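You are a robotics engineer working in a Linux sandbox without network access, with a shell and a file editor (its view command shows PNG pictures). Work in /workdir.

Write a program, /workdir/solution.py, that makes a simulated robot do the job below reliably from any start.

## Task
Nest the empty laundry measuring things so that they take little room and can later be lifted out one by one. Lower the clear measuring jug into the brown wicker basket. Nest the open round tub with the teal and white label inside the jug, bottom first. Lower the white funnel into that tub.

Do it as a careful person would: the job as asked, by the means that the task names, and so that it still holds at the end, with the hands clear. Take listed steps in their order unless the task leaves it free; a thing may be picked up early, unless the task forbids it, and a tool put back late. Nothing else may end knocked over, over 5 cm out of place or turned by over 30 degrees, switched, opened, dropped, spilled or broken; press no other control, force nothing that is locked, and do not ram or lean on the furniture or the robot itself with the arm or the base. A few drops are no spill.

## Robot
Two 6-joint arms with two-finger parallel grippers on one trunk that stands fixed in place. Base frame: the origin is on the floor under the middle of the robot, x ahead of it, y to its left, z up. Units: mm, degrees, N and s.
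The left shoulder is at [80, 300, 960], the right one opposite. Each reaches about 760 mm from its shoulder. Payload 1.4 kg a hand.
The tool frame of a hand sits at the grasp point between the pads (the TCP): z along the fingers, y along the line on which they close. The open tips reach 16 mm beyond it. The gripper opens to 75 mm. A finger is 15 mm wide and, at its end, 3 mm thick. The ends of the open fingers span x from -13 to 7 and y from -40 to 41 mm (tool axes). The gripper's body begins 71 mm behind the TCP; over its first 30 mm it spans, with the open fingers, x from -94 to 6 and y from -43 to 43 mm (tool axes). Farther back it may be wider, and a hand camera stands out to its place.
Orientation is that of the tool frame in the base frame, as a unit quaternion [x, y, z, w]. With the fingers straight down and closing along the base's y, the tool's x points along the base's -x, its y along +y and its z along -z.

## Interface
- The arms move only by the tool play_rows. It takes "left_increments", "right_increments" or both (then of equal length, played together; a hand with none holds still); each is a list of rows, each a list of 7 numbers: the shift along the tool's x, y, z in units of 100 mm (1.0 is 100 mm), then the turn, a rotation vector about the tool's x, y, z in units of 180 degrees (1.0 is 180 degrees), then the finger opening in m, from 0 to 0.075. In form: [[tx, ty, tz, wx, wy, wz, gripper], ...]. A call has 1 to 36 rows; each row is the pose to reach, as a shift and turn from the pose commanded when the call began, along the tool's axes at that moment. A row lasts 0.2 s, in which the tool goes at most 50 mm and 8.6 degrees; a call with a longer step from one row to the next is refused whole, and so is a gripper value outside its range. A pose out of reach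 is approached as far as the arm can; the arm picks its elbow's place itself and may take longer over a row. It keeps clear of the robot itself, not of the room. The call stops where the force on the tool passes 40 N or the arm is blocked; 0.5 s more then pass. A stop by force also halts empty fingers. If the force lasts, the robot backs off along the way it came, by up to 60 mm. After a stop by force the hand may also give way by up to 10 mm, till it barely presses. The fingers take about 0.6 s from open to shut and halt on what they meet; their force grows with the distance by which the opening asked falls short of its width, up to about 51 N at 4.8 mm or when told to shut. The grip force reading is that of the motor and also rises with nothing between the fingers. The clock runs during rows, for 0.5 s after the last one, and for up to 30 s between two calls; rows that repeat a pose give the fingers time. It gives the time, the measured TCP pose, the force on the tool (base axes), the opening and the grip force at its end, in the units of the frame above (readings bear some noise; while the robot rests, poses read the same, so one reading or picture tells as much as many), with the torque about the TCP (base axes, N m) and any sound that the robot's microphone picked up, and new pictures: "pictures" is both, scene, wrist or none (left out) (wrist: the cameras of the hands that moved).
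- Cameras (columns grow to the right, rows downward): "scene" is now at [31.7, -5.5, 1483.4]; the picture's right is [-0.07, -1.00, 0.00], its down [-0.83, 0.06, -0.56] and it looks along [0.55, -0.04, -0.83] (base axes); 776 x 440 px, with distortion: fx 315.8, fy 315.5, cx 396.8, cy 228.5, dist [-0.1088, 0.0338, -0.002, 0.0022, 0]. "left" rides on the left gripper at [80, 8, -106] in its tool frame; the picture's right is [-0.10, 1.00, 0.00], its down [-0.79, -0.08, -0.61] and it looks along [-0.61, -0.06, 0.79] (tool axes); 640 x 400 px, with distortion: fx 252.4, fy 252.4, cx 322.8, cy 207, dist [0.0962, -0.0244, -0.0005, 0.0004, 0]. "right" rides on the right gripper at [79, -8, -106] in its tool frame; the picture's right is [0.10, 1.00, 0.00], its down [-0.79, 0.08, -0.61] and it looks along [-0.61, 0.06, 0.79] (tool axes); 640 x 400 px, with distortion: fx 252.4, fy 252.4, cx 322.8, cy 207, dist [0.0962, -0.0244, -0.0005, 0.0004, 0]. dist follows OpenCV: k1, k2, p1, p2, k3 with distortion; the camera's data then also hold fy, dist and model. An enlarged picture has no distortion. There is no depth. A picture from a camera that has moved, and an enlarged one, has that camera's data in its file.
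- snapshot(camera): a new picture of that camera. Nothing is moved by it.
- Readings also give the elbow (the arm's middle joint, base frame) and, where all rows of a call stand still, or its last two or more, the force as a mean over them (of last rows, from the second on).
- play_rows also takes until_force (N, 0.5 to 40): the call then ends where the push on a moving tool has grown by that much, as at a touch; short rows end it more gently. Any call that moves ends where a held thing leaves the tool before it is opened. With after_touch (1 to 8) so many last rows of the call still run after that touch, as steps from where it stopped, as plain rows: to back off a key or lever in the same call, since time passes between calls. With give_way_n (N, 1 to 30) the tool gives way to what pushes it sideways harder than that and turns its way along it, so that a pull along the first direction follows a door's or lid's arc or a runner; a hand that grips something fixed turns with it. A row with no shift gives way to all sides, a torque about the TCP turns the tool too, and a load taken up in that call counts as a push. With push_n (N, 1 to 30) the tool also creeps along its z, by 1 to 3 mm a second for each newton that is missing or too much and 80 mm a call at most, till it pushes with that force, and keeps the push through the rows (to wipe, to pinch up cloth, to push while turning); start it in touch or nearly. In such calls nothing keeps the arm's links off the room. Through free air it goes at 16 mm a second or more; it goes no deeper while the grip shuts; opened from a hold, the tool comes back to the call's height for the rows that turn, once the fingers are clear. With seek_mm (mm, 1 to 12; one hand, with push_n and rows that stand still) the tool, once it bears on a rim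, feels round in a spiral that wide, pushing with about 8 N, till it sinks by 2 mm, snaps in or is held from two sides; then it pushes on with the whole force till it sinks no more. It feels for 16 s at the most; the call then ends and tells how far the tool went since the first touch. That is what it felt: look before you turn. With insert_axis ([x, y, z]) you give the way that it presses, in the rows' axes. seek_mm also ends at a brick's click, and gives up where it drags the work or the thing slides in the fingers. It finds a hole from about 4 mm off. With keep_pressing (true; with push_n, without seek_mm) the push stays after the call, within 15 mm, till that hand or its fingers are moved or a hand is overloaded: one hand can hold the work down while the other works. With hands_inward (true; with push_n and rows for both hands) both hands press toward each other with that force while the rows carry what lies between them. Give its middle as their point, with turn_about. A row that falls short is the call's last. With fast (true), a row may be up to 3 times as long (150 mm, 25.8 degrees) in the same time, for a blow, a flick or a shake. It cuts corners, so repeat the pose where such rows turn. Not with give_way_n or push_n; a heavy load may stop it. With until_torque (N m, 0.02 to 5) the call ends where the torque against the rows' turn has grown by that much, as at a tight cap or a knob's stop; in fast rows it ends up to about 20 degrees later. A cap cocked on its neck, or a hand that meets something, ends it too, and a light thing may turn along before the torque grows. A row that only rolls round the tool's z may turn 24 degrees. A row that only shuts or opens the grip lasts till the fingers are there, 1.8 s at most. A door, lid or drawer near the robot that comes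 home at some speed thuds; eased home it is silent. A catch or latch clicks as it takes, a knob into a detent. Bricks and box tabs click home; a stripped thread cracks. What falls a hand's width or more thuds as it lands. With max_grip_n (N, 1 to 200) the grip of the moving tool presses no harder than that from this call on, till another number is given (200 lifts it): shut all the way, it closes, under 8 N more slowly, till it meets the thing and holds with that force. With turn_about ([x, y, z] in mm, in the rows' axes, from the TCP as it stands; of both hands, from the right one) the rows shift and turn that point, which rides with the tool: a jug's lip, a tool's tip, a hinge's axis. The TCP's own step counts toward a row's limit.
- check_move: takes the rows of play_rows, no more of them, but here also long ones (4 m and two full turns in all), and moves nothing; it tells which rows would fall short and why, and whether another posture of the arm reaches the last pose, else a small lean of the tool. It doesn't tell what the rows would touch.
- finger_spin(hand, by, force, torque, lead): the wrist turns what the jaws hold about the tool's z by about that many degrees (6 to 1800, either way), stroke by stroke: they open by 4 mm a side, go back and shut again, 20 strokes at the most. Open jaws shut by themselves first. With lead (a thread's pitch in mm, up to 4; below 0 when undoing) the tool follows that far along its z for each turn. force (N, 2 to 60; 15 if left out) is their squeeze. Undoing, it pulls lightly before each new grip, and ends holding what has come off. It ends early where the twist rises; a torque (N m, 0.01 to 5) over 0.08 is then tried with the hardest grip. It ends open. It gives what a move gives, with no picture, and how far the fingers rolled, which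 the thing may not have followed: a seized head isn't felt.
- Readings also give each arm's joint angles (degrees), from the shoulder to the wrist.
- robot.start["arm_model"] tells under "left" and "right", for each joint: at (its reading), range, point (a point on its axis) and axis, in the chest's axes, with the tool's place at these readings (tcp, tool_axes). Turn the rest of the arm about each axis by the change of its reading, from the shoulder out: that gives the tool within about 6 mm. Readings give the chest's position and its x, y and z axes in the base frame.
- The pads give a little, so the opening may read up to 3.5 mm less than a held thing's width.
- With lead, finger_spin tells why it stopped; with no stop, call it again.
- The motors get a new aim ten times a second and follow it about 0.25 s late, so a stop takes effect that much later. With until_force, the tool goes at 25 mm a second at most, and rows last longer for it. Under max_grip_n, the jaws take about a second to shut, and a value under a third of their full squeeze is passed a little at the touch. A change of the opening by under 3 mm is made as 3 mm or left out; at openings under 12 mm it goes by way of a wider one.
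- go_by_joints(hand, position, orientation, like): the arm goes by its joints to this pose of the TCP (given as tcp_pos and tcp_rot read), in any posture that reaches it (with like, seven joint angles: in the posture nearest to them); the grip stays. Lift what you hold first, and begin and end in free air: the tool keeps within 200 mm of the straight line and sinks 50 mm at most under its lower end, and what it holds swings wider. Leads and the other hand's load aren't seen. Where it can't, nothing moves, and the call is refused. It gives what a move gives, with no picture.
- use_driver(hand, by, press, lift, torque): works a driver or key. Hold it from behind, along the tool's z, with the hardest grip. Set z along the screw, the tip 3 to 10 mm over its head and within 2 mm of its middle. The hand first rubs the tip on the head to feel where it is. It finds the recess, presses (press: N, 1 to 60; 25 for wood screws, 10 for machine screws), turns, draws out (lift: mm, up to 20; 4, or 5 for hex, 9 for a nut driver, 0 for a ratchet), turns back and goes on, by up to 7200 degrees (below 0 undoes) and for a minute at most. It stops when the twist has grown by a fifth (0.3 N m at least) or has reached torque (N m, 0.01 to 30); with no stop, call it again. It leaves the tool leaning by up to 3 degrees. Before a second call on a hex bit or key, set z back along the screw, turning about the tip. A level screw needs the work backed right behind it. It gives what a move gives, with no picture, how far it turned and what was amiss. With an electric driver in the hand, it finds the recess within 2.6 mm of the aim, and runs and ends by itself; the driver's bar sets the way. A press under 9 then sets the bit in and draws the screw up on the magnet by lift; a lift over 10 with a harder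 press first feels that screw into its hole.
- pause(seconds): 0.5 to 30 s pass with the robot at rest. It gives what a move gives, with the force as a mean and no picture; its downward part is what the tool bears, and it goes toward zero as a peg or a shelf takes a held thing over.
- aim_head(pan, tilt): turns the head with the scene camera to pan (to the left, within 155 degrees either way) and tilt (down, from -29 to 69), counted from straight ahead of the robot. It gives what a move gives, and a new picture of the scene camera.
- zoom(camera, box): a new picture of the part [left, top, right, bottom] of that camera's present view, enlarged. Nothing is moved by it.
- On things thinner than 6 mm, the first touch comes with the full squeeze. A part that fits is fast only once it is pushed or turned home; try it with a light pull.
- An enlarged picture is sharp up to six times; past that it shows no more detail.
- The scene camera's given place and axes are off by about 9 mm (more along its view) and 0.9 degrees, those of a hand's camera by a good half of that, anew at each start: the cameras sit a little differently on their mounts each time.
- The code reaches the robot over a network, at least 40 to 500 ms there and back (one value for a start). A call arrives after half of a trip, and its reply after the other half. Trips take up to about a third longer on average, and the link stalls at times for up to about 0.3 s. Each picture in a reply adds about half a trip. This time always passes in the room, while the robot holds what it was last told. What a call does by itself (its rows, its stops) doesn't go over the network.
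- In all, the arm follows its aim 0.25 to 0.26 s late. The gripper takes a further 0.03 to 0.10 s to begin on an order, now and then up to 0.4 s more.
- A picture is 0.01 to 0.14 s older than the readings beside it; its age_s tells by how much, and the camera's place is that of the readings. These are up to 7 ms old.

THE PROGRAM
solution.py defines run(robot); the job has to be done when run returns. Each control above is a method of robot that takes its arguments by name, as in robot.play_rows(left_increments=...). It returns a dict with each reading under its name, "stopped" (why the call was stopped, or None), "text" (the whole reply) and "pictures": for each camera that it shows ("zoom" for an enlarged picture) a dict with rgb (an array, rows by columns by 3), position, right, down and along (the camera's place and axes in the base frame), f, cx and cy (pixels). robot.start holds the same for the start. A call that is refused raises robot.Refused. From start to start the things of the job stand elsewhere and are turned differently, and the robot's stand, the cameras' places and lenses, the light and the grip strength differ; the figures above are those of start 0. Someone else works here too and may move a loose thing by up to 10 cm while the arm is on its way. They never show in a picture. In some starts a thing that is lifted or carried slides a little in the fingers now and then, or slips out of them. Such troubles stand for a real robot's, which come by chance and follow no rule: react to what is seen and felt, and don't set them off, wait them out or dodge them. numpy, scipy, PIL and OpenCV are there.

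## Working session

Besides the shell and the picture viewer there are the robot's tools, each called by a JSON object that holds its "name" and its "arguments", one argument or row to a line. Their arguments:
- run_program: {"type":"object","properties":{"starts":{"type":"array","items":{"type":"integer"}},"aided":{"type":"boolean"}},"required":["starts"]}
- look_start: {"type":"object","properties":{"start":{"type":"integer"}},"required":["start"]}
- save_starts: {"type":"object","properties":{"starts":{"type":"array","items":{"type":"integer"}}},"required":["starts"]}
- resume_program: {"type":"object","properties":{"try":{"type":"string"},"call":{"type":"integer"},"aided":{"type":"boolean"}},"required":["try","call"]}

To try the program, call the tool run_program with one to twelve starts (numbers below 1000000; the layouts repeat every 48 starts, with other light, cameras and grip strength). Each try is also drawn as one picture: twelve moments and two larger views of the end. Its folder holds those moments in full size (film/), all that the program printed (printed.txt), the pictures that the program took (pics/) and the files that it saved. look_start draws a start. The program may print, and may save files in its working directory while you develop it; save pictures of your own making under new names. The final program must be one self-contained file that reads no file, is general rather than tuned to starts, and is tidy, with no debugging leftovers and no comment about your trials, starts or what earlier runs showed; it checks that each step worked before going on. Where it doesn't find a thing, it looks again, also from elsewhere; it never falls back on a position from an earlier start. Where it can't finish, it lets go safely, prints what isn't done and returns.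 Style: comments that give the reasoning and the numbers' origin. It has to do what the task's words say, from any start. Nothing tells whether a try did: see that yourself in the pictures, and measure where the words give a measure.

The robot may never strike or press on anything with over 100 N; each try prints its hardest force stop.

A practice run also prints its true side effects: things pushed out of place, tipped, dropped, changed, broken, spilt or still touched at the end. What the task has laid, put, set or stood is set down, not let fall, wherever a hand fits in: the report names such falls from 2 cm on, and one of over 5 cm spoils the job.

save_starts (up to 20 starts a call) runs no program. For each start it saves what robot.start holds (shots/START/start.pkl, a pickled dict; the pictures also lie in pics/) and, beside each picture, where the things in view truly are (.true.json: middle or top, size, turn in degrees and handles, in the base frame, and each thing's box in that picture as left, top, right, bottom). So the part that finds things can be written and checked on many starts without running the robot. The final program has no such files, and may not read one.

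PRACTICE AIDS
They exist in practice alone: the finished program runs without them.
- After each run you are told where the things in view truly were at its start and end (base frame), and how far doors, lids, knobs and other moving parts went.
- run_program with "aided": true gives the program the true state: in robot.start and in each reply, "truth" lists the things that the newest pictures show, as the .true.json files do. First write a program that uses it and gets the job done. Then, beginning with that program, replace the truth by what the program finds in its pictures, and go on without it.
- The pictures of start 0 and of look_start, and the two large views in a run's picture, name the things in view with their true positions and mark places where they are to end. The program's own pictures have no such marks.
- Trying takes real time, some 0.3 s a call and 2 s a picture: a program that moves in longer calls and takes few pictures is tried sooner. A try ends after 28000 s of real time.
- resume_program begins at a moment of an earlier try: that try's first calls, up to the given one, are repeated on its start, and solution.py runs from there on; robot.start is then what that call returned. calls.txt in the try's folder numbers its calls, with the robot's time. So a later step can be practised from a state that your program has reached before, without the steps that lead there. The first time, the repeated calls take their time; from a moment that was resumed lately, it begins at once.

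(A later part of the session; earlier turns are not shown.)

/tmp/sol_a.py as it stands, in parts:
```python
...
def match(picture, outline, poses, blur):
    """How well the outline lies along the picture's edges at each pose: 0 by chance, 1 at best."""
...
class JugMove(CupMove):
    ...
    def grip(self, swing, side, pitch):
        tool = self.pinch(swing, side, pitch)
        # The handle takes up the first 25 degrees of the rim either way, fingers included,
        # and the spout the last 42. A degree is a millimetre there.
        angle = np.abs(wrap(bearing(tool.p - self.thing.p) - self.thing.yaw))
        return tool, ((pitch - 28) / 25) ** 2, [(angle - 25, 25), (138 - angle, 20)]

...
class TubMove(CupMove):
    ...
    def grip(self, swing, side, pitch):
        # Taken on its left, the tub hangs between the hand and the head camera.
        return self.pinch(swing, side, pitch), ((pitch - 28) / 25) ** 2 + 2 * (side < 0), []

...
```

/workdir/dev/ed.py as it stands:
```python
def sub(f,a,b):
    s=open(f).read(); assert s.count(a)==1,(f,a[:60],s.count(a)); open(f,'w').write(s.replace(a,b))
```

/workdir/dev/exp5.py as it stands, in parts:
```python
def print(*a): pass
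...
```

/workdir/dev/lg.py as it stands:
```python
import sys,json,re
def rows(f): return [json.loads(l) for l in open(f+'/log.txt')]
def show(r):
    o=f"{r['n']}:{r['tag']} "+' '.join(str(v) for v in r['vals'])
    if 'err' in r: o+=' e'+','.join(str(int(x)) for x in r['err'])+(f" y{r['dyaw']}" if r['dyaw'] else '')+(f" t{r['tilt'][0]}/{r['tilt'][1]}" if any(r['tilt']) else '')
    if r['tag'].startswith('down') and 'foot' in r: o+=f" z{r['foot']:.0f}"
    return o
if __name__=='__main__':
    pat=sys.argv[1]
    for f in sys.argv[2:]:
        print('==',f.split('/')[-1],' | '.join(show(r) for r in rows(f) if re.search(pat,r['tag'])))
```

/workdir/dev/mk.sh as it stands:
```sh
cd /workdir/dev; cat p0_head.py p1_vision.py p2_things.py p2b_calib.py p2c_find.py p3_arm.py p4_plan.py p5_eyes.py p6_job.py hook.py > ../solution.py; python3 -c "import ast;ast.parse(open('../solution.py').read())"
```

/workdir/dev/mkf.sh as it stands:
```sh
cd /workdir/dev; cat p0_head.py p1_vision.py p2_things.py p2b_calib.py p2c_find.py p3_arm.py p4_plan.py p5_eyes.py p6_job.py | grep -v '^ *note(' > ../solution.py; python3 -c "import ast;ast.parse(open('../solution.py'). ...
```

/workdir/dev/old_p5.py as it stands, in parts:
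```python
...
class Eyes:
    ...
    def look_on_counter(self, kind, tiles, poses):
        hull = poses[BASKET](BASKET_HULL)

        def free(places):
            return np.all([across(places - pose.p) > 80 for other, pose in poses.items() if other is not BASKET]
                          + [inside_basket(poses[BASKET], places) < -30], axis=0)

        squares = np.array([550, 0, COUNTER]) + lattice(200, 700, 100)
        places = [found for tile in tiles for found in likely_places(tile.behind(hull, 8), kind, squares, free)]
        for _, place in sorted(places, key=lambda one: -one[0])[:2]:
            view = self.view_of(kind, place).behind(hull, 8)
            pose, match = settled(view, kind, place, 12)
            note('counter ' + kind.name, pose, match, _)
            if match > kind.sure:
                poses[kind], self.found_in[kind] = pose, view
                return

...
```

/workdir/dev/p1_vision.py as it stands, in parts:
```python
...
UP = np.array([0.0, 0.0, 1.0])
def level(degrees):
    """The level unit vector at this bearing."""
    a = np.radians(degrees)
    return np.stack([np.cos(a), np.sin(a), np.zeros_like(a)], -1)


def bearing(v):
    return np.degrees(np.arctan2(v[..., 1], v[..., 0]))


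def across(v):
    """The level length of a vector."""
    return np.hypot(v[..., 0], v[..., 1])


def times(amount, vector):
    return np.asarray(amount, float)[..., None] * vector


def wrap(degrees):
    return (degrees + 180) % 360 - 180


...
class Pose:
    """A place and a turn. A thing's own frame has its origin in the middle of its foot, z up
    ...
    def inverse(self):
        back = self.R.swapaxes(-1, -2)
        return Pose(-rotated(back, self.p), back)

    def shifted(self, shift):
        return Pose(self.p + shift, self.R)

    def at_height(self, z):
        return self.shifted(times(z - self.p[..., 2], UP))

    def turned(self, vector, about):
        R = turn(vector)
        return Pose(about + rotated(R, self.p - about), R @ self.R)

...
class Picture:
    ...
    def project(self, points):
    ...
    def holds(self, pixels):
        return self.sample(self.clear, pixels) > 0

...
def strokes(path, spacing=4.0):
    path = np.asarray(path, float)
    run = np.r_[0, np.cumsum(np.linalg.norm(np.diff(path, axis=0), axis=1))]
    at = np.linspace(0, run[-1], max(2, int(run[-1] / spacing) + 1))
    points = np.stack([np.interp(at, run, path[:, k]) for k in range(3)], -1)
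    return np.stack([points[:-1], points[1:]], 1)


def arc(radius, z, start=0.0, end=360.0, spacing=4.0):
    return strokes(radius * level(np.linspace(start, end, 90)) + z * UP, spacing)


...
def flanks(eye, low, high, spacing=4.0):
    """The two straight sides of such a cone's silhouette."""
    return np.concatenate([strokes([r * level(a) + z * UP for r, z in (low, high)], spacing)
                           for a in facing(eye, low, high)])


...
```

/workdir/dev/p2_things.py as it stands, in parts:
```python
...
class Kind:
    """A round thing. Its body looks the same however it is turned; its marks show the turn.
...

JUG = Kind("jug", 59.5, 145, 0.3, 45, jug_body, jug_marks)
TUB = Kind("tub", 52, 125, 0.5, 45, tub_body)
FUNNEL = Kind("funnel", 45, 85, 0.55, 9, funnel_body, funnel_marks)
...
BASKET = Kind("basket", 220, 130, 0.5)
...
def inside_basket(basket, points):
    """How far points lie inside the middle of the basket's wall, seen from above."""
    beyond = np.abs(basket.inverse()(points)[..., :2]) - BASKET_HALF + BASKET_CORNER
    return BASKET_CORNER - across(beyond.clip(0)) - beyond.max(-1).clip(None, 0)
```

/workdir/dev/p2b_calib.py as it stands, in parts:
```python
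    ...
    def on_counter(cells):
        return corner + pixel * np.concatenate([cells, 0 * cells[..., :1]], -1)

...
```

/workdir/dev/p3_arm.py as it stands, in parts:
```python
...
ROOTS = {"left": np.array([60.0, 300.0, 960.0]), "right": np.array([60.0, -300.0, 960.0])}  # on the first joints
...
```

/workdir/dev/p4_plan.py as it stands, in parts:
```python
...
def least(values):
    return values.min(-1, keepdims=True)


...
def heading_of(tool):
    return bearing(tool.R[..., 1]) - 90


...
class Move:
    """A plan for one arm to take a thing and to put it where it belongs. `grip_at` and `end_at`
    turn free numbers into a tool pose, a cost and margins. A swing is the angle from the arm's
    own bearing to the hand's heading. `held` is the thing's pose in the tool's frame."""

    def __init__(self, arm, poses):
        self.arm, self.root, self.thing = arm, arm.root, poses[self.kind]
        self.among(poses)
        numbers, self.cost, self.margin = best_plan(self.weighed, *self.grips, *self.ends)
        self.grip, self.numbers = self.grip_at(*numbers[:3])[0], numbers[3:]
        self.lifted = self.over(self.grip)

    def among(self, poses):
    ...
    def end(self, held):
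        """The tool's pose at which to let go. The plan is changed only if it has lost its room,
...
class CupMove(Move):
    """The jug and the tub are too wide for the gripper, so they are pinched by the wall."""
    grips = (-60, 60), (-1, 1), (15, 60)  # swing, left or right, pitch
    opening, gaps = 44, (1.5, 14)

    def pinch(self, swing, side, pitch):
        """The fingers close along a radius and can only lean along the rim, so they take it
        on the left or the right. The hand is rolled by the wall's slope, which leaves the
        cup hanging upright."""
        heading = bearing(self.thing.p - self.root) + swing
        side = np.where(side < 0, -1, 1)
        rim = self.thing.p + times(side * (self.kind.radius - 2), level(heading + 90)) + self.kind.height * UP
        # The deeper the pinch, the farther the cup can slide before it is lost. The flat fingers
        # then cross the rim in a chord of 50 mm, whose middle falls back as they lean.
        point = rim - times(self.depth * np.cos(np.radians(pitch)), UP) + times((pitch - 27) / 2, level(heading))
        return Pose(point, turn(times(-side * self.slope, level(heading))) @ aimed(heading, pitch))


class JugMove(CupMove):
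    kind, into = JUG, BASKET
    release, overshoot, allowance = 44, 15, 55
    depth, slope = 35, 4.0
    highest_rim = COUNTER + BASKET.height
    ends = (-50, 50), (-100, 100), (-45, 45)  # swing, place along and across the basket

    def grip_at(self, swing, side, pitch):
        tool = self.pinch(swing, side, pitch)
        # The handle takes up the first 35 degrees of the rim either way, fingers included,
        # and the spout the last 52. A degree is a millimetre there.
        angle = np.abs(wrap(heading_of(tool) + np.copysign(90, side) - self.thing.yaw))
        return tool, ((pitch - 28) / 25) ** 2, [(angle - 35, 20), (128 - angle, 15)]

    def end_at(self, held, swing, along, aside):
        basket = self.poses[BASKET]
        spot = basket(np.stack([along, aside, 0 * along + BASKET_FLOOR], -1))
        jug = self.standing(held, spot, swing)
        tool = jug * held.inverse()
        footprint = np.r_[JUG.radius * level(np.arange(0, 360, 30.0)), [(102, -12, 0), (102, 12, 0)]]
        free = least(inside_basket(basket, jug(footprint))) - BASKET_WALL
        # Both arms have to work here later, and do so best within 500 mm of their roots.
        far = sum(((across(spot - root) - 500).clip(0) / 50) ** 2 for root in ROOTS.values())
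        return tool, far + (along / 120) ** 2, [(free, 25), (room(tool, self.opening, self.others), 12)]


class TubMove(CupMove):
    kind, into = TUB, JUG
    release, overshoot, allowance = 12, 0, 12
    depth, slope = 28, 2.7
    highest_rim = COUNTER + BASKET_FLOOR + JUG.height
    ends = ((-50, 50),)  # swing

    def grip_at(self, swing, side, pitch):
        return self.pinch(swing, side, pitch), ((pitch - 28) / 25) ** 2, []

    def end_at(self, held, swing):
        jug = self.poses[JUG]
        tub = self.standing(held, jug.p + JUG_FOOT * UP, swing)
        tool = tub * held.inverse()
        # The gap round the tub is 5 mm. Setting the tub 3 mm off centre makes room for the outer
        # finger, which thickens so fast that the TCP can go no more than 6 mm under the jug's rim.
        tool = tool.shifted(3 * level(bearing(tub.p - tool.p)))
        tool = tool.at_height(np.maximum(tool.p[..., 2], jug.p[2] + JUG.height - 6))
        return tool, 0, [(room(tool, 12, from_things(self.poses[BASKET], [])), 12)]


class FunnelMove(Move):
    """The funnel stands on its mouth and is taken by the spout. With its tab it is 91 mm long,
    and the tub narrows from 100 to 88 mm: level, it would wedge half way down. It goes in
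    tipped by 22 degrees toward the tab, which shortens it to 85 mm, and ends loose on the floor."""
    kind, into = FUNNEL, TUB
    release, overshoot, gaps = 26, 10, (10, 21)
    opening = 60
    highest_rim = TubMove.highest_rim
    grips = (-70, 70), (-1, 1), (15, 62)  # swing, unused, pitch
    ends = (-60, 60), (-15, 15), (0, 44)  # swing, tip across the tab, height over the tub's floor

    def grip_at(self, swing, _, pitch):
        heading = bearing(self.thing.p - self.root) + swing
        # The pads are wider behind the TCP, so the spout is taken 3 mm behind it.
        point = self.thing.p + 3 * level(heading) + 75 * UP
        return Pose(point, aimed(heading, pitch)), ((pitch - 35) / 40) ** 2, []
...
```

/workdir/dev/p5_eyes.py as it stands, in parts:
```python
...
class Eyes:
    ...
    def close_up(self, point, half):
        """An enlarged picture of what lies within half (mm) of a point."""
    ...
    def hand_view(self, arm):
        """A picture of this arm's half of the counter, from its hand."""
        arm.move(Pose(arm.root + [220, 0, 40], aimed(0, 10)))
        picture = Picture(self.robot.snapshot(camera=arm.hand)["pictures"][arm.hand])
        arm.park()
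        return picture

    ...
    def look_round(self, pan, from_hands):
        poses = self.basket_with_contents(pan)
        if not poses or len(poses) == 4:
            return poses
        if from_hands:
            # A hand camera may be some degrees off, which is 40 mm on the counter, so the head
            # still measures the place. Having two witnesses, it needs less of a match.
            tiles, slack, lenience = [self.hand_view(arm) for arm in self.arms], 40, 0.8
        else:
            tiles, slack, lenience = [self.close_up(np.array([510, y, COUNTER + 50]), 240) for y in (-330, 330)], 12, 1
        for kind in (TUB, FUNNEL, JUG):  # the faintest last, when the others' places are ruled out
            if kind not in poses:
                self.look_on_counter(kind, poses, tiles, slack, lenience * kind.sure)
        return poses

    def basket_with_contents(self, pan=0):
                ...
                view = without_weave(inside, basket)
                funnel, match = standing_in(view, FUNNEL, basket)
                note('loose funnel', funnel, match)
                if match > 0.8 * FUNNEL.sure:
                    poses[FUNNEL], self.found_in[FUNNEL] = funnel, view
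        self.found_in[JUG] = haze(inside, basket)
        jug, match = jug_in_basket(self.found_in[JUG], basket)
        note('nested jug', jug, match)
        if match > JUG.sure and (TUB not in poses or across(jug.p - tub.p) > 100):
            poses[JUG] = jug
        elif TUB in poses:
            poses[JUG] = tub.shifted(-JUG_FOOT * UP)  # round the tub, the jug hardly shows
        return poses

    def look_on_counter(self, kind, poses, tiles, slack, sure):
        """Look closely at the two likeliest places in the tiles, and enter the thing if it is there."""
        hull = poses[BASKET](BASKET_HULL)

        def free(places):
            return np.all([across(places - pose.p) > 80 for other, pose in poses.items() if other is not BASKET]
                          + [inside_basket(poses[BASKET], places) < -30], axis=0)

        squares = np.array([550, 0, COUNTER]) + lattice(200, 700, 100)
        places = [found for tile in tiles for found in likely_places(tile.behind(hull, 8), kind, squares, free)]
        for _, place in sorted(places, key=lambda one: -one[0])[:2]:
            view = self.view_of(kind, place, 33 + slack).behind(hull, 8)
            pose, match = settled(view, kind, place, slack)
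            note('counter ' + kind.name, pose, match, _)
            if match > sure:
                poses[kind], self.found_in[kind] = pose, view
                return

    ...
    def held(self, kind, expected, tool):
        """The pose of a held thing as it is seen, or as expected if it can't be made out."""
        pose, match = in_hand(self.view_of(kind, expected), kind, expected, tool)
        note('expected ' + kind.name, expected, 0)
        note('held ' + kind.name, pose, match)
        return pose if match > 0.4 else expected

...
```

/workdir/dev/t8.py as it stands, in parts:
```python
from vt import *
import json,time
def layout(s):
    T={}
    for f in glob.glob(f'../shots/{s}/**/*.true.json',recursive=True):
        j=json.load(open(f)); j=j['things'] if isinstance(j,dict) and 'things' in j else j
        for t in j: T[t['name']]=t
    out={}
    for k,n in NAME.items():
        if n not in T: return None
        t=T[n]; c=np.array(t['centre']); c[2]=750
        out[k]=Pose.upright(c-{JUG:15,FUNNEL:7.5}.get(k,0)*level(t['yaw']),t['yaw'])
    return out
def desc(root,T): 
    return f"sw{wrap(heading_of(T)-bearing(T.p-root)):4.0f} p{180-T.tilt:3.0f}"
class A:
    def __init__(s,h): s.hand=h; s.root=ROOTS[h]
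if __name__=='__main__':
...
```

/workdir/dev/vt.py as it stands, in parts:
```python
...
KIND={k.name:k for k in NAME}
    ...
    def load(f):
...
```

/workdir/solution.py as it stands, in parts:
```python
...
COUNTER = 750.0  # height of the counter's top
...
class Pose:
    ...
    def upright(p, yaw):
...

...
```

```bash
cd /workdir/dev; python3 - <<'E'
from ed import sub
E='p5_eyes.py'
sub('p2_things.py','Kind("jug", 59.5, 145, 0.3, 45','Kind("jug", 59.5, 145, 0.35, 45')
sub(E,'''            # A hand camera may be some degrees off, which is 40 mm on the counter, so the head
            # still measures the place. Having two witnesses, it needs less of a match.
            tiles, slack, lenience = [self.hand_view(arm) for arm in self.arms], 40, 0.8
        else:
            tiles, slack, lenience = [self.close_up(np.array([510, y, COUNTER + 50]), 240) for y in (-330, 330)], 12, 1
''','''            # A hand camera may be some degrees off, which is 40 mm on the counter, so the head
            # still measures the place.
            tiles, slack = [self.hand_view(arm) for arm in self.arms], 40
        else:
            tiles, slack = [self.close_up(np.array([510, y, COUNTER + 50]), 240) for y in (-330, 330)], 12
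''')
sub(E,"self.look_on_counter(kind, poses, tiles, slack, lenience * kind.sure)","self.look_on_counter(kind, poses, tiles, slack)")
sub(E,"def look_on_counter(self, kind, poses, tiles, slack, sure):","def look_on_counter(self, kind, poses, tiles, slack):")
sub(E,"            if match > sure:","            if match > kind.sure:")
sub(E,"pose, match, _)","pose, match)")
sub(E,"if match > JUG.sure and (TUB","if match > 0.85 * JUG.sure and (TUB")
P='p4_plan.py'
sub(P,'''    turn free numbers into a tool pose, a cost and margins. A swing is the angle from the arm's
    own bearing to the hand's heading. `held` is the thing's pose in the tool's frame."""
''','''    turn free numbers, from the ranges `grips` and `ends`, into a tool pose, a cost and margins.
    A swing is the angle from the arm's own bearing to the hand's heading. `held` is the thing's
    pose in the tool's frame. The margins wanted cover the hand's error of about 10 mm.

    The fingers come with `opening`, read within `gaps` when shut on the thing, and let go with
    `release`. The hand feels down to `overshoot` under the planned end, and the thing is in
    its place if the hand stops less than `allowance` over that end."""
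''')
sub(P,'''    opening, gaps = 44, (1.5, 14)
''','''    opening = 44  # leaves 20 mm on either side of the wall
    gaps = 1.5, 14  # the wall is 3 mm thick, and curves by up to 10 mm across the flat fingers
''')
sub(P,'''        on the left or the right. The hand is rolled by the wall's slope, which leaves the
        cup hanging upright."""''','''        on the left or the right, `depth` along the fingers under the rim. The hand is rolled
        by the wall's `slope`, which leaves the cup hanging upright."""''')
sub(P,'''    release, overshoot, allowance = 44, 15, 55
    depth, slope = 35, 4.0
''','''    depth, slope = 35, 4.0
    release, overshoot = CupMove.opening, 15  # it is lowered till it stands
    allowance = JUG.slide + 10  # caught on the basket's rim, it would be 120 mm short
''')
sub(P,'''    release, overshoot, allowance = 12, 0, 12
    depth, slope = 28, 2.7
''','''    # There is no room for a finger between the nested walls, so the tub goes the last 35 mm by
    # itself, guided by the jug. Depth and allowance together keep that under 50 mm.
    depth, slope = 28, 2.7
    release, overshoot, allowance = 12, 0, 12
''')
sub(P,'''    release, overshoot, gaps = 26, 10, (10, 21)
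    opening = 60
''','''    opening, gaps = 60, (10, 21)  # the spout is 12 to 17 mm thick
    release, overshoot = 26, 10  # wider, the fingers would bear on the tub's rim
''')
E
sh mkf.sh; awk 'length>120{print FILENAME": "FNR": "length}' ../solution.py | wc -l; awk 'length>120{print FNR": "$0}' ../solution.py
```

```text
5
192:             real, imaginary, energy = (cv2.GaussianBlur(part, (0, 0), 0.8 * blur) for part in (doubled.real, doubled.imag, energy))
312:     parts = [arc(*mouth, left, right, 3), arc(*lip, far_left, left, 3), arc(*lip, right, far_right, 3), flanks(eye, neck, tip, 2)]
326:     edge = strokes([(x, y, 2) for x, y in ((37, -11), (47, -11), (51, -9), (52.5, -5), (52.5, 5), (51, 9), (47, 11), (37, 11))], 2)
394:         sure = (found & (np.linalg.norm(back - marks, axis=2) < 0.3) & picture.holds(picture.project(on_counter(there))))[:, 0] > 0
911:         mouths = [(least(np.maximum(kind.radius - 2 - across(fingers - pose.p), fingers[..., 2] - pose.p[2] - kind.height)), 3)
```

```bash
cd /workdir/dev; python3 - <<'E'
from ed import sub
sub('p1_vision.py','''            real, imaginary, energy = (cv2.GaussianBlur(part, (0, 0), 0.8 * blur) for part in (doubled.real, doubled.imag, energy))
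''','''            real, imaginary, energy = (cv2.GaussianBlur(part, (0, 0), 0.8 * blur)
                                       for part in (doubled.real, doubled.imag, energy))
''')
sub('p2_things.py','''    parts = [arc(*mouth, left, right, 3), arc(*lip, far_left, left, 3), arc(*lip, right, far_right, 3), flanks(eye, neck, tip, 2)]
''','''    parts = [arc(*mouth, left, right, 3), arc(*lip, far_left, left, 3), arc(*lip, right, far_right, 3),
             flanks(eye, neck, tip, 2)]
''')
sub('p2_things.py','''    edge = strokes([(x, y, 2) for x, y in ((37, -11), (47, -11), (51, -9), (52.5, -5), (52.5, 5), (51, 9), (47, 11), (37, 11))], 2)
''','''    half = np.array([(37, 11, 2), (47, 11, 2), (51, 9, 2), (52.5, 5, 2)])
    edge = strokes(np.r_[half * [1, -1, 1], half[::-1]], 2)
''')
sub('p2b_calib.py','''        sure = (found & (np.linalg.norm(back - marks, axis=2) < 0.3) & picture.holds(picture.project(on_counter(there))))[:, 0] > 0
''','''        shown = picture.holds(picture.project(on_counter(there)))
        sure = (found & shown & (np.linalg.norm(back - marks, axis=2) < 0.3))[:, 0] > 0
''')
sub('p4_plan.py','''        mouths = [(least(np.maximum(kind.radius - 2 - across(fingers - pose.p), fingers[..., 2] - pose.p[2] - kind.height)), 3)
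                  for pose, kind in ((tub, TUB), (jug, JUG))]
''','''        mouths = [(least(np.maximum(kind.radius - 2 - across(offset), offset[..., 2] - kind.height)), 3)
                  for offset, kind in ((fingers - tub.p, TUB), (fingers - jug.p, JUG))]
''')
E
sh mk.sh
```

```text
(no output)
```

{"name": "run_program", "arguments": {
  "starts": [193,194,196,199,200,201,204,206,208,209,210,211],
  "aided": true
}}

```text
start 193: the program ran to its end; ended at 254 s after 189 calls; force stops 0; side effects: none; picture: runs/034_start193/film.png
truly, at the start (base frame, mm): measuring jug middle [496.0, -316.0, 822.0], turned -84.0 degrees; wicker basket middle [500.0, 50.0, 815.0], turned -90.0 degrees; empty stain powder tub middle [572.0, 372.0, 813.0], turned 179.0 degrees; funnel middle [518.0, -516.0, 792.0], turned 79.0 degrees; top left built-in cupboard drawer middle [559.0, 363.0, 556.0], slid to 0.0 (shut 0.0, open 353.0)
truly, at the end (base frame, mm): measuring jug middle [501.0, -3.0, 830.0], turned -40.0 degrees; wicker basket middle [500.0, 50.0, 815.0], turned -90.0 degrees; empty stain powder tub middle [489.0, 5.0, 825.0], turned 145.0 degrees; funnel middle [484.0, 18.0, 821.0], turned 145.0 degrees
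truly, parts that move: top left built-in cupboard drawer slides from 0 (shut) to 353 (open) mm: 0 at the start, 0 to 0 on the way, 0 at the end; work light rocker turns from -7 (shut) to 7 (open) degrees: 7 at the start, 7 to 7 on the way, 7 at the end; lower floor light rocker turns from -7 (shut) to 7 (open) degrees: 7 at the start, 7 to 7 on the way, 7 at the end; top right built-in cupboard drawer slides from 0 (shut) to 353 (open) mm: 0 at the start, 0 to 0 on the way, 0 at the end

start 194: the program ran to its end; ended at 242 s after 190 calls; force stops 0; side effects: none; picture: runs/034_start194/film.png
truly, at the start (base frame, mm): measuring jug middle [463.0, -282.0, 822.0], turned 162.0 degrees; wicker basket middle [432.0, 13.0, 815.0], turned -83.0 degrees; empty stain powder tub middle [441.0, 421.0, 813.0], turned 178.0 degrees; funnel middle [473.0, -542.0, 792.0], turned 6.0 degrees; top left built-in cupboard drawer middle [509.0, 363.0, 556.0], slid to 0.0 (shut 0.0, open 353.0)
truly, at the end (base frame, mm): measuring jug middle [444.0, 5.0, 830.0], turned -141.0 degrees; wicker basket middle [432.0, 13.0, 815.0], turned -83.0 degrees; empty stain powder tub middle [457.0, 14.0, 825.0], turned 128.0 degrees; funnel middle [466.0, 23.0, 821.0], turned 46.0 degrees
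truly, parts that move: top left built-in cupboard drawer slides from 0 (shut) to 353 (open) mm: 0 at the start, 0 to 0 on the way, 0 at the end; work light rocker turns from -7 (shut) to 7 (open) degrees: 7 at the start, 7 to 7 on the way, 7 at the end; top right built-in cupboard drawer slides from 0 (shut) to 353 (open) mm: 0 at the start, 0 to 0 on the way, 0 at the end

start 196: the program ran to its end; ended at 262 s after 179 calls; force stops 0; side effects: none; picture: runs/034_start196/film.png
truly, at the start (base frame, mm): measuring jug middle [512.0, -281.0, 822.0], turned -6.0 degrees; wicker basket middle [550.0, 0.0, 815.0], turned -90.0 degrees; empty stain powder tub middle [616.0, 273.0, 813.0], turned -106.0 degrees; funnel middle [455.0, -475.0, 792.0], turned -90.0 degrees; top left built-in cupboard drawer middle [609.0, 313.0, 556.0], slid to 0.0 (shut 0.0, open 353.0)
truly, at the end (base frame, mm): measuring jug middle [544.0, -32.0, 830.0], turned -18.0 degrees; wicker basket middle [550.0, 0.0, 815.0], turned -90.0 degrees; empty stain powder tub middle [531.0, -29.0, 825.0], turned -108.0 degrees; funnel middle [542.0, -34.0, 820.0], turned -39.0 degrees
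truly, parts that move: top left built-in cupboard drawer slides from 0 (shut) to 353 (open) mm: 0 at the start, 0 to 0 on the way, 0 at the end; work light rocker turns from -7 (shut) to 7 (open) degrees: 7 at the start, 7 to 7 on the way, 7 at the end

start 199: the program ran to its end; ended at 344 s after 204 calls; force stops 0; side effects: none; picture: runs/034_start199/film.png
truly, at the start (base frame, mm): measuring jug middle [581.0, -282.0, 822.0], turned -163.0 degrees; wicker basket middle [505.0, 11.0, 815.0], turned 89.0 degrees; empty stain powder tub middle [538.0, 385.0, 813.0], turned 9.0 degrees; funnel middle [551.0, -573.0, 792.0], turned -70.0 degrees; top left built-in cupboard drawer middle [609.0, 313.0, 556.0], slid to 0.0 (shut 0.0, open 353.0)
truly, at the end (base frame, mm): measuring jug middle [496.0, -15.0, 830.0], turned -130.0 degrees; wicker basket middle [505.0, 11.0, 815.0], turned 89.0 degrees; empty stain powder tub middle [504.0, -4.0, 825.0], turned -48.0 degrees; funnel middle [516.0, 2.0, 821.0], turned -1.0 degrees
truly, parts that move: top left built-in cupboard drawer slides from 0 (shut) to 353 (open) mm: 0 at the start, 0 to 0 on the way, 0 at the end; work light rocker turns from -7 (shut) to 7 (open) degrees: 7 at the start, 7 to 7 on the way, 7 at the end; top right built-in cupboard drawer slides from 0 (shut) to 353 (open) mm: 0 at the start, 0 to 0 on the way, 0 at the end
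Looking again: the tub is no longer where it was seen.

start 200: the program ran to its end; ended at 233 s after 189 calls; force stops 0; side effects: none; picture: runs/034_start200/film.png
truly, at the start (base frame, mm): measuring jug middle [504.0, -291.0, 822.0], turned 104.0 degrees; wicker basket middle [500.0, 0.0, 815.0], turned -90.0 degrees; empty stain powder tub middle [532.0, 356.0, 813.0], turned -62.0 degrees; funnel middle [507.0, -570.0, 792.0], turned -1.0 degrees; top left built-in cupboard drawer middle [559.0, 313.0, 556.0], slid to 0.0 (shut 0.0, open 353.0)
truly, at the end (base frame, mm): measuring jug middle [497.0, -4.0, 830.0], turned 135.0 degrees; wicker basket middle [500.0, 0.0, 815.0], turned -90.0 degrees; empty stain powder tub middle [508.0, -13.0, 825.0], turned -89.0 degrees; funnel middle [515.0, -2.0, 821.0], turned 59.0 degrees
truly, parts that move: top left built-in cupboard drawer slides from 0 (shut) to 353 (open) mm: 0 at the start, 0 to 0 on the way, 0 at the end; work light rocker turns from -7 (shut) to 7 (open) degrees: 7 at the start, 7 to 7 on the way, 7 at the end; lower floor light rocker turns from -7 (shut) to 7 (open) degrees: 7 at the start, 7 to 7 on the way, 7 at the end; top right built-in cupboard drawer slides from 0 (shut) to 353 (open) mm: 0 at the start, 0 to 0 on the way, 0 at the end

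start 201: the program ran to its end; ended at 291 s after 188 calls; force stops 0; side effects: none; picture: runs/034_start201/film.png
truly, at the start (base frame, mm): measuring jug middle [519.0, -274.0, 822.0], turned -172.0 degrees; wicker basket middle [550.0, 0.0, 815.0], turned -90.0 degrees; empty stain powder tub middle [548.0, 260.0, 813.0], turned 77.0 degrees; funnel middle [589.0, -483.0, 792.0], turned 68.0 degrees; top left built-in cupboard drawer middle [609.0, 313.0, 556.0], slid to 0.0 (shut 0.0, open 353.0)
truly, at the end (base frame, mm): measuring jug middle [525.0, -2.0, 830.0], turned -109.0 degrees; wicker basket middle [550.0, 0.0, 815.0], turned -90.0 degrees; empty stain powder tub middle [531.0, 10.0, 825.0], turned 72.0 degrees; funnel middle [531.0, 24.0, 821.0], turned 106.0 degrees
truly, parts that move: top left built-in cupboard drawer slides from 0 (shut) to 353 (open) mm: 0 at the start, 0 to 0 on the way, 0 at the end; work light rocker turns from -7 (shut) to 7 (open) degrees: 7 at the start, 7 to 7 on the way, 7 at the end; lower floor light rocker turns from -7 (shut) to 7 (open) degrees: 7 at the start, 7 to 7 on the way, 7 at the end

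start 204: the program ran to its end; ended at 239 s after 193 calls; force stops 0; side effects: none; picture: runs/034_start204/film.png
truly, at the start (base frame, mm): measuring jug middle [524.0, -386.0, 822.0], turned -18.0 degrees; wicker basket middle [500.0, -12.0, 815.0], turned -89.0 degrees; empty stain powder tub middle [569.0, 470.0, 813.0], turned 162.0 degrees; funnel middle [482.0, -538.0, 792.0], turned 14.0 degrees; top left built-in cupboard drawer middle [559.0, 363.0, 556.0], slid to 0.0 (shut 0.0, open 353.0)
truly, at the end (base frame, mm): measuring jug middle [498.0, 1.0, 830.0], turned 30.0 degrees; wicker basket middle [500.0, -12.0, 815.0], turned -89.0 degrees; empty stain powder tub middle [485.0, -4.0, 825.0], turned 96.0 degrees; funnel middle [487.0, 8.0, 820.0], turned 76.0 degrees
truly, parts that move: top left built-in cupboard drawer slides from 0 (shut) to 353 (open) mm: 0 at the start, 0 to 0 on the way, 0 at the end; work light rocker turns from -7 (shut) to 7 (open) degrees: 7 at the start, 7 to 7 on the way, 7 at the end; top right built-in cupboard drawer slides from 0 (shut) to 353 (open) mm: 0 at the start, 0 to 0 on the way, 0 at the end

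start 206: the program ran to its end; ended at 231 s after 185 calls; force stops 0; side effects: none; picture: runs/034_start206/film.png
truly, at the start (base frame, mm): measuring jug middle [467.0, -316.0, 822.0], turned -84.0 degrees; wicker basket middle [450.0, 50.0, 815.0], turned -90.0 degrees; empty stain powder tub middle [479.0, 320.0, 813.0], turned 126.0 degrees; funnel middle [404.0, -477.0, 792.0], turned -73.0 degrees; top left built-in cupboard drawer middle [509.0, 363.0, 556.0], slid to 0.0 (shut 0.0, open 353.0); grey trousers middle [544.0, -893.0, 764.0], its own corners (two of the hem, then the upper outer ends) [[322.0, -1160.0, 752.0], [518.0, -1322.0, 756.0], [754.0, -952.0, 756.0], [882.0, -676.0, 757.0]], the middle of its top edge [834.0, -845.0, 752.0], 54% lying open
truly, at the end (base frame, mm): measuring jug middle [477.0, 25.0, 830.0], turned -50.0 degrees; wicker basket middle [450.0, 50.0, 815.0], turned -90.0 degrees; empty stain powder tub middle [469.0, 36.0, 825.0], turned 84.0 degrees; funnel middle [481.0, 38.0, 821.0], turned 11.0 degrees
truly, parts that move: top left built-in cupboard drawer slides from 0 (shut) to 353 (open) mm: 0 at the start, 0 to 0 on the way, 0 at the end; work light rocker turns from -7 (shut) to 7 (open) degrees: 7 at the start, 7 to 7 on the way, 7 at the end; right built-in cupboard door turns from 0 (shut) to 108 (open) degrees: 0 at the start, 0 to 0 on the way, 0 at the end

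start 208: the program ran to its end; ended at 347 s after 199 calls; force stops 0; side effects: none; picture: runs/034_start208/film.png
truly, at the start (base frame, mm): measuring jug middle [441.0, -245.0, 822.0], turned -165.0 degrees; wicker basket middle [472.0, 106.0, 815.0], turned -99.0 degrees; empty stain powder tub middle [441.0, 425.0, 813.0], turned -20.0 degrees; funnel middle [421.0, -521.0, 792.0], turned -42.0 degrees; top left built-in cupboard drawer middle [559.0, 363.0, 556.0], slid to 0.0 (shut 0.0, open 353.0)
truly, at the end (base frame, mm): measuring jug middle [460.0, 58.0, 830.0], turned -151.0 degrees; wicker basket middle [472.0, 106.0, 815.0], turned -99.0 degrees; empty stain powder tub middle [474.0, 65.0, 825.0], turned -56.0 degrees; funnel middle [485.0, 67.0, 820.0], turned 12.0 degrees
truly, parts that move: top left built-in cupboard drawer slides from 0 (shut) to 353 (open) mm: 0 at the start, 0 to 0 on the way, 0 at the end; work light rocker turns from -7 (shut) to 7 (open) degrees: 7 at the start, 7 to 7 on the way, 7 at the end; top right built-in cupboard drawer slides from 0 (shut) to 353 (open) mm: 0 at the start, 0 to 0 on the way, 0 at the end
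Looking again: the tub is no longer where it was seen.

start 209: the program ran to its end; ended at 256 s after 185 calls; force stops 0; side effects: none; picture: runs/034_start209/film.png
truly, at the start (base frame, mm): measuring jug middle [566.0, -317.0, 822.0], turned 156.0 degrees; wicker basket middle [534.0, -1.0, 815.0], turned -97.0 degrees; empty stain powder tub middle [609.0, 363.0, 813.0], turned 118.0 degrees; funnel middle [444.0, -540.0, 792.0], turned 2.0 degrees; top left built-in cupboard drawer middle [609.0, 313.0, 556.0], slid to 0.0 (shut 0.0, open 353.0)
truly, at the end (base frame, mm): measuring jug middle [508.0, 8.0, 830.0], turned -138.0 degrees; wicker basket middle [534.0, -1.0, 815.0], turned -97.0 degrees; empty stain powder tub middle [518.0, 18.0, 825.0], turned 75.0 degrees; funnel middle [518.0, 30.0, 821.0], turned 101.0 degrees
truly, parts that move: top left built-in cupboard drawer slides from 0 (shut) to 353 (open) mm: 0 at the start, 0 to 0 on the way, 0 at the end; work light rocker turns from -7 (shut) to 7 (open) degrees: 7 at the start, 7 to 7 on the way, 7 at the end; lower floor light rocker turns from -7 (shut) to 7 (open) degrees: 7 at the start, 7 to 7 on the way, 7 at the end; right built-in cupboard door turns from 0 (shut) to 108 (open) degrees: 0 at the start, 0 to 0 on the way, 0 at the end

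start 210: the program ran to its end; ended at 309 s after 218 calls; force stops 0; side effects: none; picture: runs/034_start210/film.png
truly, at the start (base frame, mm): measuring jug middle [590.0, -187.0, 822.0], turned -17.0 degrees; wicker basket middle [635.0, 130.0, 815.0], turned -93.0 degrees; empty stain powder tub middle [577.0, 437.0, 813.0], turned 173.0 degrees; funnel middle [569.0, -471.0, 792.0], turned -54.0 degrees
truly, at the end (base frame, mm): measuring jug middle [610.0, 72.0, 830.0], turned 71.0 degrees; wicker basket middle [635.0, 130.0, 815.0], turned -93.0 degrees; empty stain powder tub middle [606.0, 57.0, 825.0], turned 161.0 degrees; funnel middle [607.0, 45.0, 820.0], turned -86.0 degrees
truly, parts that move: lower floor light rocker turns from -7 (shut) to 7 (open) degrees: 7 at the start, 7 to 7 on the way, 7 at the end; work light rocker turns from -7 (shut) to 7 (open) degrees: 7 at the start, 7 to 7 on the way, 7 at the end; top left built-in cupboard drawer slides from 0 (shut) to 353 (open) mm: 0 at the start, 0 to 0 on the way, 0 at the end; top right built-in cupboard drawer slides from 0 (shut) to 353 (open) mm: 0 at the start, 0 to 0 on the way, 0 at the end
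Looking again: the tub has slipped out of the fingers.

start 211: the program ran to its end; ended at 322 s after 188 calls; force stops 0; side effects: none; picture: runs/034_start211/film.png
truly, at the start (base frame, mm): measuring jug middle [535.0, -208.0, 822.0], turned 24.0 degrees; wicker basket middle [550.0, 100.0, 815.0], turned -90.0 degrees; empty stain powder tub middle [496.0, 377.0, 813.0], turned 134.0 degrees; funnel middle [621.0, -405.0, 792.0], turned -115.0 degrees; top left built-in cupboard drawer middle [609.0, 413.0, 556.0], slid to 0.0 (shut 0.0, open 353.0)
truly, at the end (base frame, mm): measuring jug middle [589.0, 74.0, 830.0], turned 41.0 degrees; wicker basket middle [550.0, 100.0, 815.0], turned -90.0 degrees; empty stain powder tub middle [578.0, 65.0, 825.0], turned 133.0 degrees; funnel middle [580.0, 52.0, 821.0], turned -81.0 degrees
truly, parts that move: top left built-in cupboard drawer slides from 0 (shut) to 353 (open) mm: 0 at the start, 0 to 0 on the way, 0 at the end; work light rocker turns from -7 (shut) to 7 (open) degrees: 7 at the start, 7 to 7 on the way, 7 at the end; lower floor light rocker turns from -7 (shut) to 7 (open) degrees: 7 at the start, 7 to 7 on the way, 7 at the end
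```

```bash
cd /workdir/dev; cp ../solution.py good_034.py; python3 an.py ../runs/034_*; python3 lg.py 'plan|grip|SETB|counter tub|down' ../runs/034_start210; python3 - <<'E'
import glob
from lg import rows
for f in sorted(glob.glob('../runs/03[234]_*')):
    rs=rows(f); J=[r for r in rs if r['tag']=='down jug']; P=[r for r in rs if r['tag']=='plan']; g=[r for r in rs if r['tag']=='grip']
    if J: print(f[-3:],'p',round(P[0]['vals'][1]),'t',J[0]['tilt'][1],'g',g[0]['vals'][1],end=' | ')
E
```

```text
034_start193 15:down jug 22.3 -30.92 -40.19 18.02 e-10,12,19 y16 t0/3 z757
034_start199 22:SETBACK the tub is no longer where it was seen
034_start208 22:SETBACK the tub is no longer where it was seen
034_start210 22:STOP stopped in row 7 (left hand): the held thing left th | 22:SETBACK the tub has slipped out of the fingers
034_start211 15:down jug 13.5 17.53 -81.06 24.92 e-24,-25,-4 y13 t1/19 z748
along here n12 0.26..0.51; along there n12 0.63..0.84; basket true n51 0.98..0.99; counter funnel true n39 0.77..0.84; counter jug true n12 0.56..0.73; counter tub true n27 0.71..0.92; down funnel fall n12 0..45; down funnel short n12 -8.58..4.41; down jug fall n12 -9..0; down jug short n12 1.2..22.3; down tub fall n12 5..32; down tub short n12 -0.7..4.5; gap cup n24 5.1..9.2; gap funnel n13 10.3..16.6; held funnel n13 0.44..0.75; held funnel err n13 2.2..5.9; held tub n13 0.81..0.94; held tub err n13 1.7..5.8; hole False n12 0.21..0.42; hole True n12 0.72..0.9; loose funnel false n12 0.14..0.34; nested jug false n17 0.12..0.38; nested jug true n34 0.28..0.62; nested tub false n27 0.08..0.42; nested tub true n24 0.76..0.88; over funnel err n12 1..5.7; over jug err n12 3.6..34.7; over tub err n12 2..8.6; unmoved basket true n12 0.93..1; unmoved funnel true n12 0.78..0.98; unmoved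 jug true n24 0.74..1; unmoved tub moved n2 -0.11..-0.06; unmoved tub true n25 0.94..1.01
== 034_start210 9:counter tub 0.71 e0,-1,-1 | 11:plan right 60.08 5.93 11.5 -87.08 30.91 | 12:grip -0.4 9.0 | 15:down jug 3.6 11.5 -87.08 30.91 e-12,-5,-4 y-13 t1/8 z752 | 20:counter tub 0.71 e0,-1,-1 | 21:plan left 54.84 4.56 35.92 | 22:grip 0.44 9.2 | 22:SETBACK the tub has slipped out of the fingers | 27:counter tub 0.73 e0,-1,-1 | 28:plan left 54.72 3.98 36.08 | 29:grip -2.31 10.3 | 34:down tub 2.4 24.59 e3,-2,-5 t1/1 z789 | 41:plan right 52.24 1.48 -30.58 0.97 44.0 | 42:grip -0.3 15.4 | 46:down funnel 0.02 -30.58 0.97 44.0 e-1,-2,-3 y3 t22/21 z809
144 p 35 t 4 g 5.8 | 157 p 56 t 10 g 7.7 | 106 p 39 t 1 g 5.8 | 123 p 57 t 4 g 10.8 | 124 p 54 t 15 g 10.1 | t53 p 40 t 6 g 5.2 | t54 p 39 t 7 g 5.3 | t59 p 52 t 1 g 7.0 | t71 p 38 t 5 g 5.3 | t96 p 35 t 2 g 5.0 | 193 p 35 t 3 g 6.2 | 194 p 36 t 1 g 6.1 | 196 p 39 t 3 g 6.5 | 199 p 39 t 8 g 5.7 | 200 p 38 t 3 g 5.1 | 201 p 54 t 1 g 8.8 | 204 p 38 t 4 g 6.5 | 206 p 32 t 9 g 5.7 | 208 p 40 t 7 g 6.3 | 209 p 49 t 3 g 7.2 | 210 p 60 t 8 g 9.0 | 211 p 57 t 19 g 6.7 | 
```

```bash
cd /workdir/dev; cat > t26.py <<'E'
from t8 import *
from multiprocessing import Pool
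L=[p for p in map(layout,range(30)) if p]
def one(seed):
    g=np.random.default_rng(seed); base=L[seed%len(L)]; d=np.r_[g.uniform(-25,25,2),0]
    P={k:Pose.upright(p.p+d+np.r_[g.uniform(-20,20,2),0]*(k is not BASKET),p.yaw+g.uniform(-8,8) if k is BASKET else g.uniform(0,360)) for k,p in base.items()}
    if any(inside_basket(P[BASKET],P[k].p)>-k.radius-15 for k in (JUG,TUB)): return None
    out=[]
    for M in (JugMove,TubMove,FunnelMove):
        m=min((M(A(h),P) for h in ROOTS),key=lambda m:m.cost); held=m.grip.inverse()*P[M.kind]
        out.append((seed%len(L),M.kind.name,P[BASKET].p[:2].round().tolist(),round(m.margin),round(180-m.grip.tilt),round(m.numbers[-1])))
        P[M.kind]=m.end_at(held,*m.numbers)[0]*held
        if M is JugMove: P[JUG]=P[JUG].shifted(level(heading_of(m.end_at(held,*m.numbers)[0]))*g.uniform(0,1)*(180-m.grip.tilt-25)*1.5)
        if M is TubMove: P[TUB]=Pose.upright(P[JUG].p+4*UP,0)
    return out
if __name__=='__main__':
    with Pool(2) as p: R=[r for r in p.map(one,range(280)) if r]
    print(len(R),'bad',[o for r in R for o in r if o[3]<0])
    print('funnel drops >38:',[(o[0],o[5],o[3]) for r in R for o in r if o[1]=='funnel' and o[5]>38])
E
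time python3 t26.py
```

```text
280 bad [(17, 'tub', [652.0, 113.0], -11, 60, -7), (17, 'funnel', [616.0, 118.0], -7, 55, 44), (3, 'jug', [559.0, 198.0], -4, 60, -19), (17, 'funnel', [623.0, 131.0], -10, 52, 44), (17, 'jug', [657.0, 148.0], -2, 60, -45), (17, 'jug', [656.0, 152.0], -6, 60, -45), (17, 'tub', [656.0, 152.0], -1, 53, 24), (17, 'tub', [653.0, 124.0], -4, 53, 23), (17, 'funnel', [653.0, 124.0], -14, 52, 44), (17, 'jug', [657.0, 140.0], -7, 60, -45)]
funnel drops >38: [(3, 44, 3), (4, 44, 3), (9, 40, 2), (13, 42, 3), (17, 44, 0), (18, 43, 3), (23, 44, 2), (0, 41, 2), (9, 40, 2), (10, 42, 3), (13, 44, 3), (17, 44, -7), (18, 44, 1), (25, 42, 3), (0, 43, 2), (3, 44, 3), (9, 39, 2), (10, 39, 2), (17, 44, -10), (18, 44, 2), (20, 43, 2), (25, 44, 2), (1, 44, 3), (3, 43, 3), (8, 40, 3), (17, 44, 1), (18, 44, 3), (0, 44, 1), (9, 43, 3), (11, 43, 3), (13, 44, 2), (17, 44, 1), (22, 44, 3), (0, 44, 2), (17, 44, 2), (18, 43, 3), (23, 44, 3), (25, 40, 2), (3, 44, 2), (13, 42, 3), (17, 43, 1), (18, 44, 2), (23, 44, 2), (26, 41, 3), (3, 43, 3), (17, 44, -14), (18, 40, 2), (0, 42, 1), (9, 43, 3), (10, 39, 2), (13, 44, 2), (17, 44, 2), (18, 44, 2), (26, 40, 3), (3, 44, 3), (13, 44, 3), (17, 44, 2), (25, 44, 1), (3, 44, 3)]
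real	3m0.728s
user	5m38.251s
sys	0m18.979s
```

```bash
cd /workdir/dev; cat > t27.py <<'E'
from t8 import *
from multiprocessing import Pool
L=[p for p in map(layout,range(30)) if p]
def scene(seed):
    g=np.random.default_rng(seed); base=L[seed%len(L)]; d=np.r_[g.uniform(-15,15,2),0]
    P={k:Pose.upright(p.p+d+np.r_[g.uniform(-20,20,2),0]*(k is not BASKET),p.yaw+g.uniform(-8,8) if k is BASKET else g.uniform(0,360)) for k,p in base.items()}
    m=min((JugMove(A(h),P) for h in ROOTS),key=lambda m:m.cost); held=m.grip.inverse()*P[JUG]; e=m.end_at(held,*m.numbers)[0]
    P[JUG]=(e*held).shifted(level(heading_of(e))*g.uniform(0,1)*(180-m.grip.tilt-25)*1.2); P[TUB]=Pose.upright(P[JUG].p+4*UP,0)
    return {k.name:(p.p,p.R) for k,p in P.items()}
def one(a):
    S,sw,pm=a; P={KIND[k]:Pose(*v) for k,v in S.items()}
    FunnelMove.grips=(-sw,sw),(-1,1),(15,pm)
    m=FunnelMove(A('right'),P); e=m.end_at(m.grip.inverse()*P[FUNNEL],*m.numbers)[0]
    return m.numbers[2],m.margin,180-m.grip.tilt,180-e.tilt,across(P[TUB].p-m.root),abs(wrap(P[FUNNEL].yaw-bearing(P[FUNNEL].p-m.root)))
if __name__=='__main__':
  with Pool(2) as p:
    if not os.path.exists('scenes.pkl'): pickle.dump(p.map(scene,range(168)),open('scenes.pkl','wb'))
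    SS=pickle.load(open('scenes.pkl','rb'))
    for sw,pm in eval(sys.argv[1]):
        R=np.array(p.map(one,[(S,sw,pm) for S in SS])); print(sw,pm,'drop>30,38,42:',[(R[:,0]>t).sum() for t in (30,38,42)],'margin<0',(R[:,1]<0).sum())
        print(' mean drop by tab angle (cols 0-45-90-135-180) and distance (rows <520,<600,>600):',[[round(R[(R[:,4]>a)&(R[:,4]<b)&(R[:,5]>=c)&(R[:,5]<c+45),0].mean()) for c in (0,45,90,135)] for a,b in ((0,520),(520,600),(600,900))])
E
time python3 t27.py "(70,62),(70,72),(90,72)"
```

```text
70 62 drop>30,38,42: [np.int64(65), np.int64(31), np.int64(21)] margin<0 3
 mean drop by tab angle (cols 0-45-90-135-180) and distance (rows <520,<600,>600): [[2, 6, 15, 32], [14, 17, 20, 34], [40, 43, 39, 38]]
70 72 drop>30,38,42: [np.int64(56), np.int64(30), np.int64(18)] margin<0 3
 mean drop by tab angle (cols 0-45-90-135-180) and distance (rows <520,<600,>600): [[2, 4, 14, 32], [12, 15, 18, 34], [32, 43, 38, 38]]
90 72 drop>30,38,42: [np.int64(62), np.int64(32), np.int64(17)] margin<0 2
 mean drop by tab angle (cols 0-45-90-135-180) and distance (rows <520,<600,>600): [[3, 6, 12, 32], [13, 15, 19, 34], [33, 43, 39, 38]]
real	1m37.061s
user	2m56.454s
sys	0m11.061s
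```

```bash
cd /workdir/dev; python3 - <<'E'
import glob,numpy as np
from lg import rows
o=[]
for f in sorted(glob.glob('../runs/0[123]*_start*')):
    try: rs=rows(f)
    except: continue
    D=[r for r in rs if r['tag']=='down funnel']
    if not D or f[8:11]<'016': continue
    r=D[-1]; v=r['vals']
    o.append((v[3],v[0],r['truth']['funnel'][2]-rs[-1]['truth']['funnel'][2],r['foot']-762))
o=np.array(sorted(o)); print(len(o)); print(' '.join(f"{h:.0f}{s:+.0f}={c:.0f}/{ft:.0f}" for h,s,c,ft in o)); e=o[:,2]-o[:,0]-o[:,1]; print(e.mean(),e.std(),e.max())
E
```

```text
44
0+3=2/2 0+4=4/6 0-0=0/2 0+3=1/3 0+1=2/2 1+1=1/2 2+1=1/-1 3-1=3/3 5-6=1/3 7+0=9/11 8+1=9/10 9+3=13/13 10+3=15/17 11-5=9/11 12-4=10/11 16-6=10/12 16-9=6/4 16+4=20/15 16+9=22/20 18-9=11/10 18-10=11/10 20-11=7/8 25-1=25/26 26-4=18/22 26-9=13/12 27+4=28/28 28+5=30/32 29+1=30/30 29+3=28/31 30-3=26/27 30-2=24/25 30+1=34/31 31+3=30/32 34+3=36/40 35+9=12/44 37+3=42/44 38-1=40/42 41-8=28/27 42+3=43/41 42-12=32/33 44-7=40/42 44-5=42/42 44+0=46/47 44+3=47/48
-1.0320454545454545 5.323740388599599 3.38
```

```bash
cd /workdir/dev; cat > t28.py <<'E'
from t27 import *
def one2(a):
    S,pm,l0,l1=a; P={KIND[k]:Pose(*v) for k,v in S.items()}
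    class F(FunnelMove):
        grips=(-70,70),(-1,1),(10,pm)
        def over(s,tool):
            at_pick=(across(tool.p-s.thing.p)<30)
            t=tool.at_height(1013); return t.turned(times(-np.where(at_pick,l0,l1),level(heading_of(t)+90)),t.p-50*UP)
    m=F(A('right'),P); e=m.end_at(m.grip.inverse()*P[FUNNEL],*m.numbers)[0]
    return m.numbers[2],m.margin,180-m.grip.tilt,180-e.tilt,across(P[TUB].p-m.root),abs(wrap(P[FUNNEL].yaw-bearing(P[FUNNEL].p-m.root)))
if __name__=='__main__':
  with Pool(2) as p:
    SS=pickle.load(open('scenes.pkl','rb'))
    for v in eval(sys.argv[1]):
        R=np.array(p.map(one2,[(S,*v) for S in SS])); print(v,'drop>30,38,42:',[int((R[:,0]>t).sum()) for t in (30,38,42)],'margin<0',(R[:,1]<0).sum(),[[round(R[(R[:,4]>a)&(R[:,4]<b)&(R[:,5]>=c)&(R[:,5]<c+45),0].mean()) for c in (0,45,90,135)] for a,b in ((0,520),(520,600),(600,900))])
E
time python3 t28.py "(66,20,0),(66,0,12),(66,20,12),(66,20,20)"
```

```text
(66, 20, 0) drop>30,38,42: [45, 14, 8] margin<0 2 [[2, 6, 14, 19], [12, 15, 17, 25], [39, 42, 37, 34]]
(66, 0, 12) drop>30,38,42: [43, 24, 12] margin<0 0 [[3, 4, 13, 32], [5, 5, 15, 34], [19, 34, 33, 34]]
(66, 20, 12) drop>30,38,42: [20, 5, 5] margin<0 0 [[3, 4, 14, 19], [5, 5, 12, 22], [18, 33, 30, 29]]
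(66, 20, 20) drop>30,38,42: [22, 5, 5] margin<0 0 [[3, 4, 12, 19], [5, 5, 12, 23], [18, 33, 30, 29]]
real	1m35.460s
user	2m51.762s
sys	0m8.672s
```

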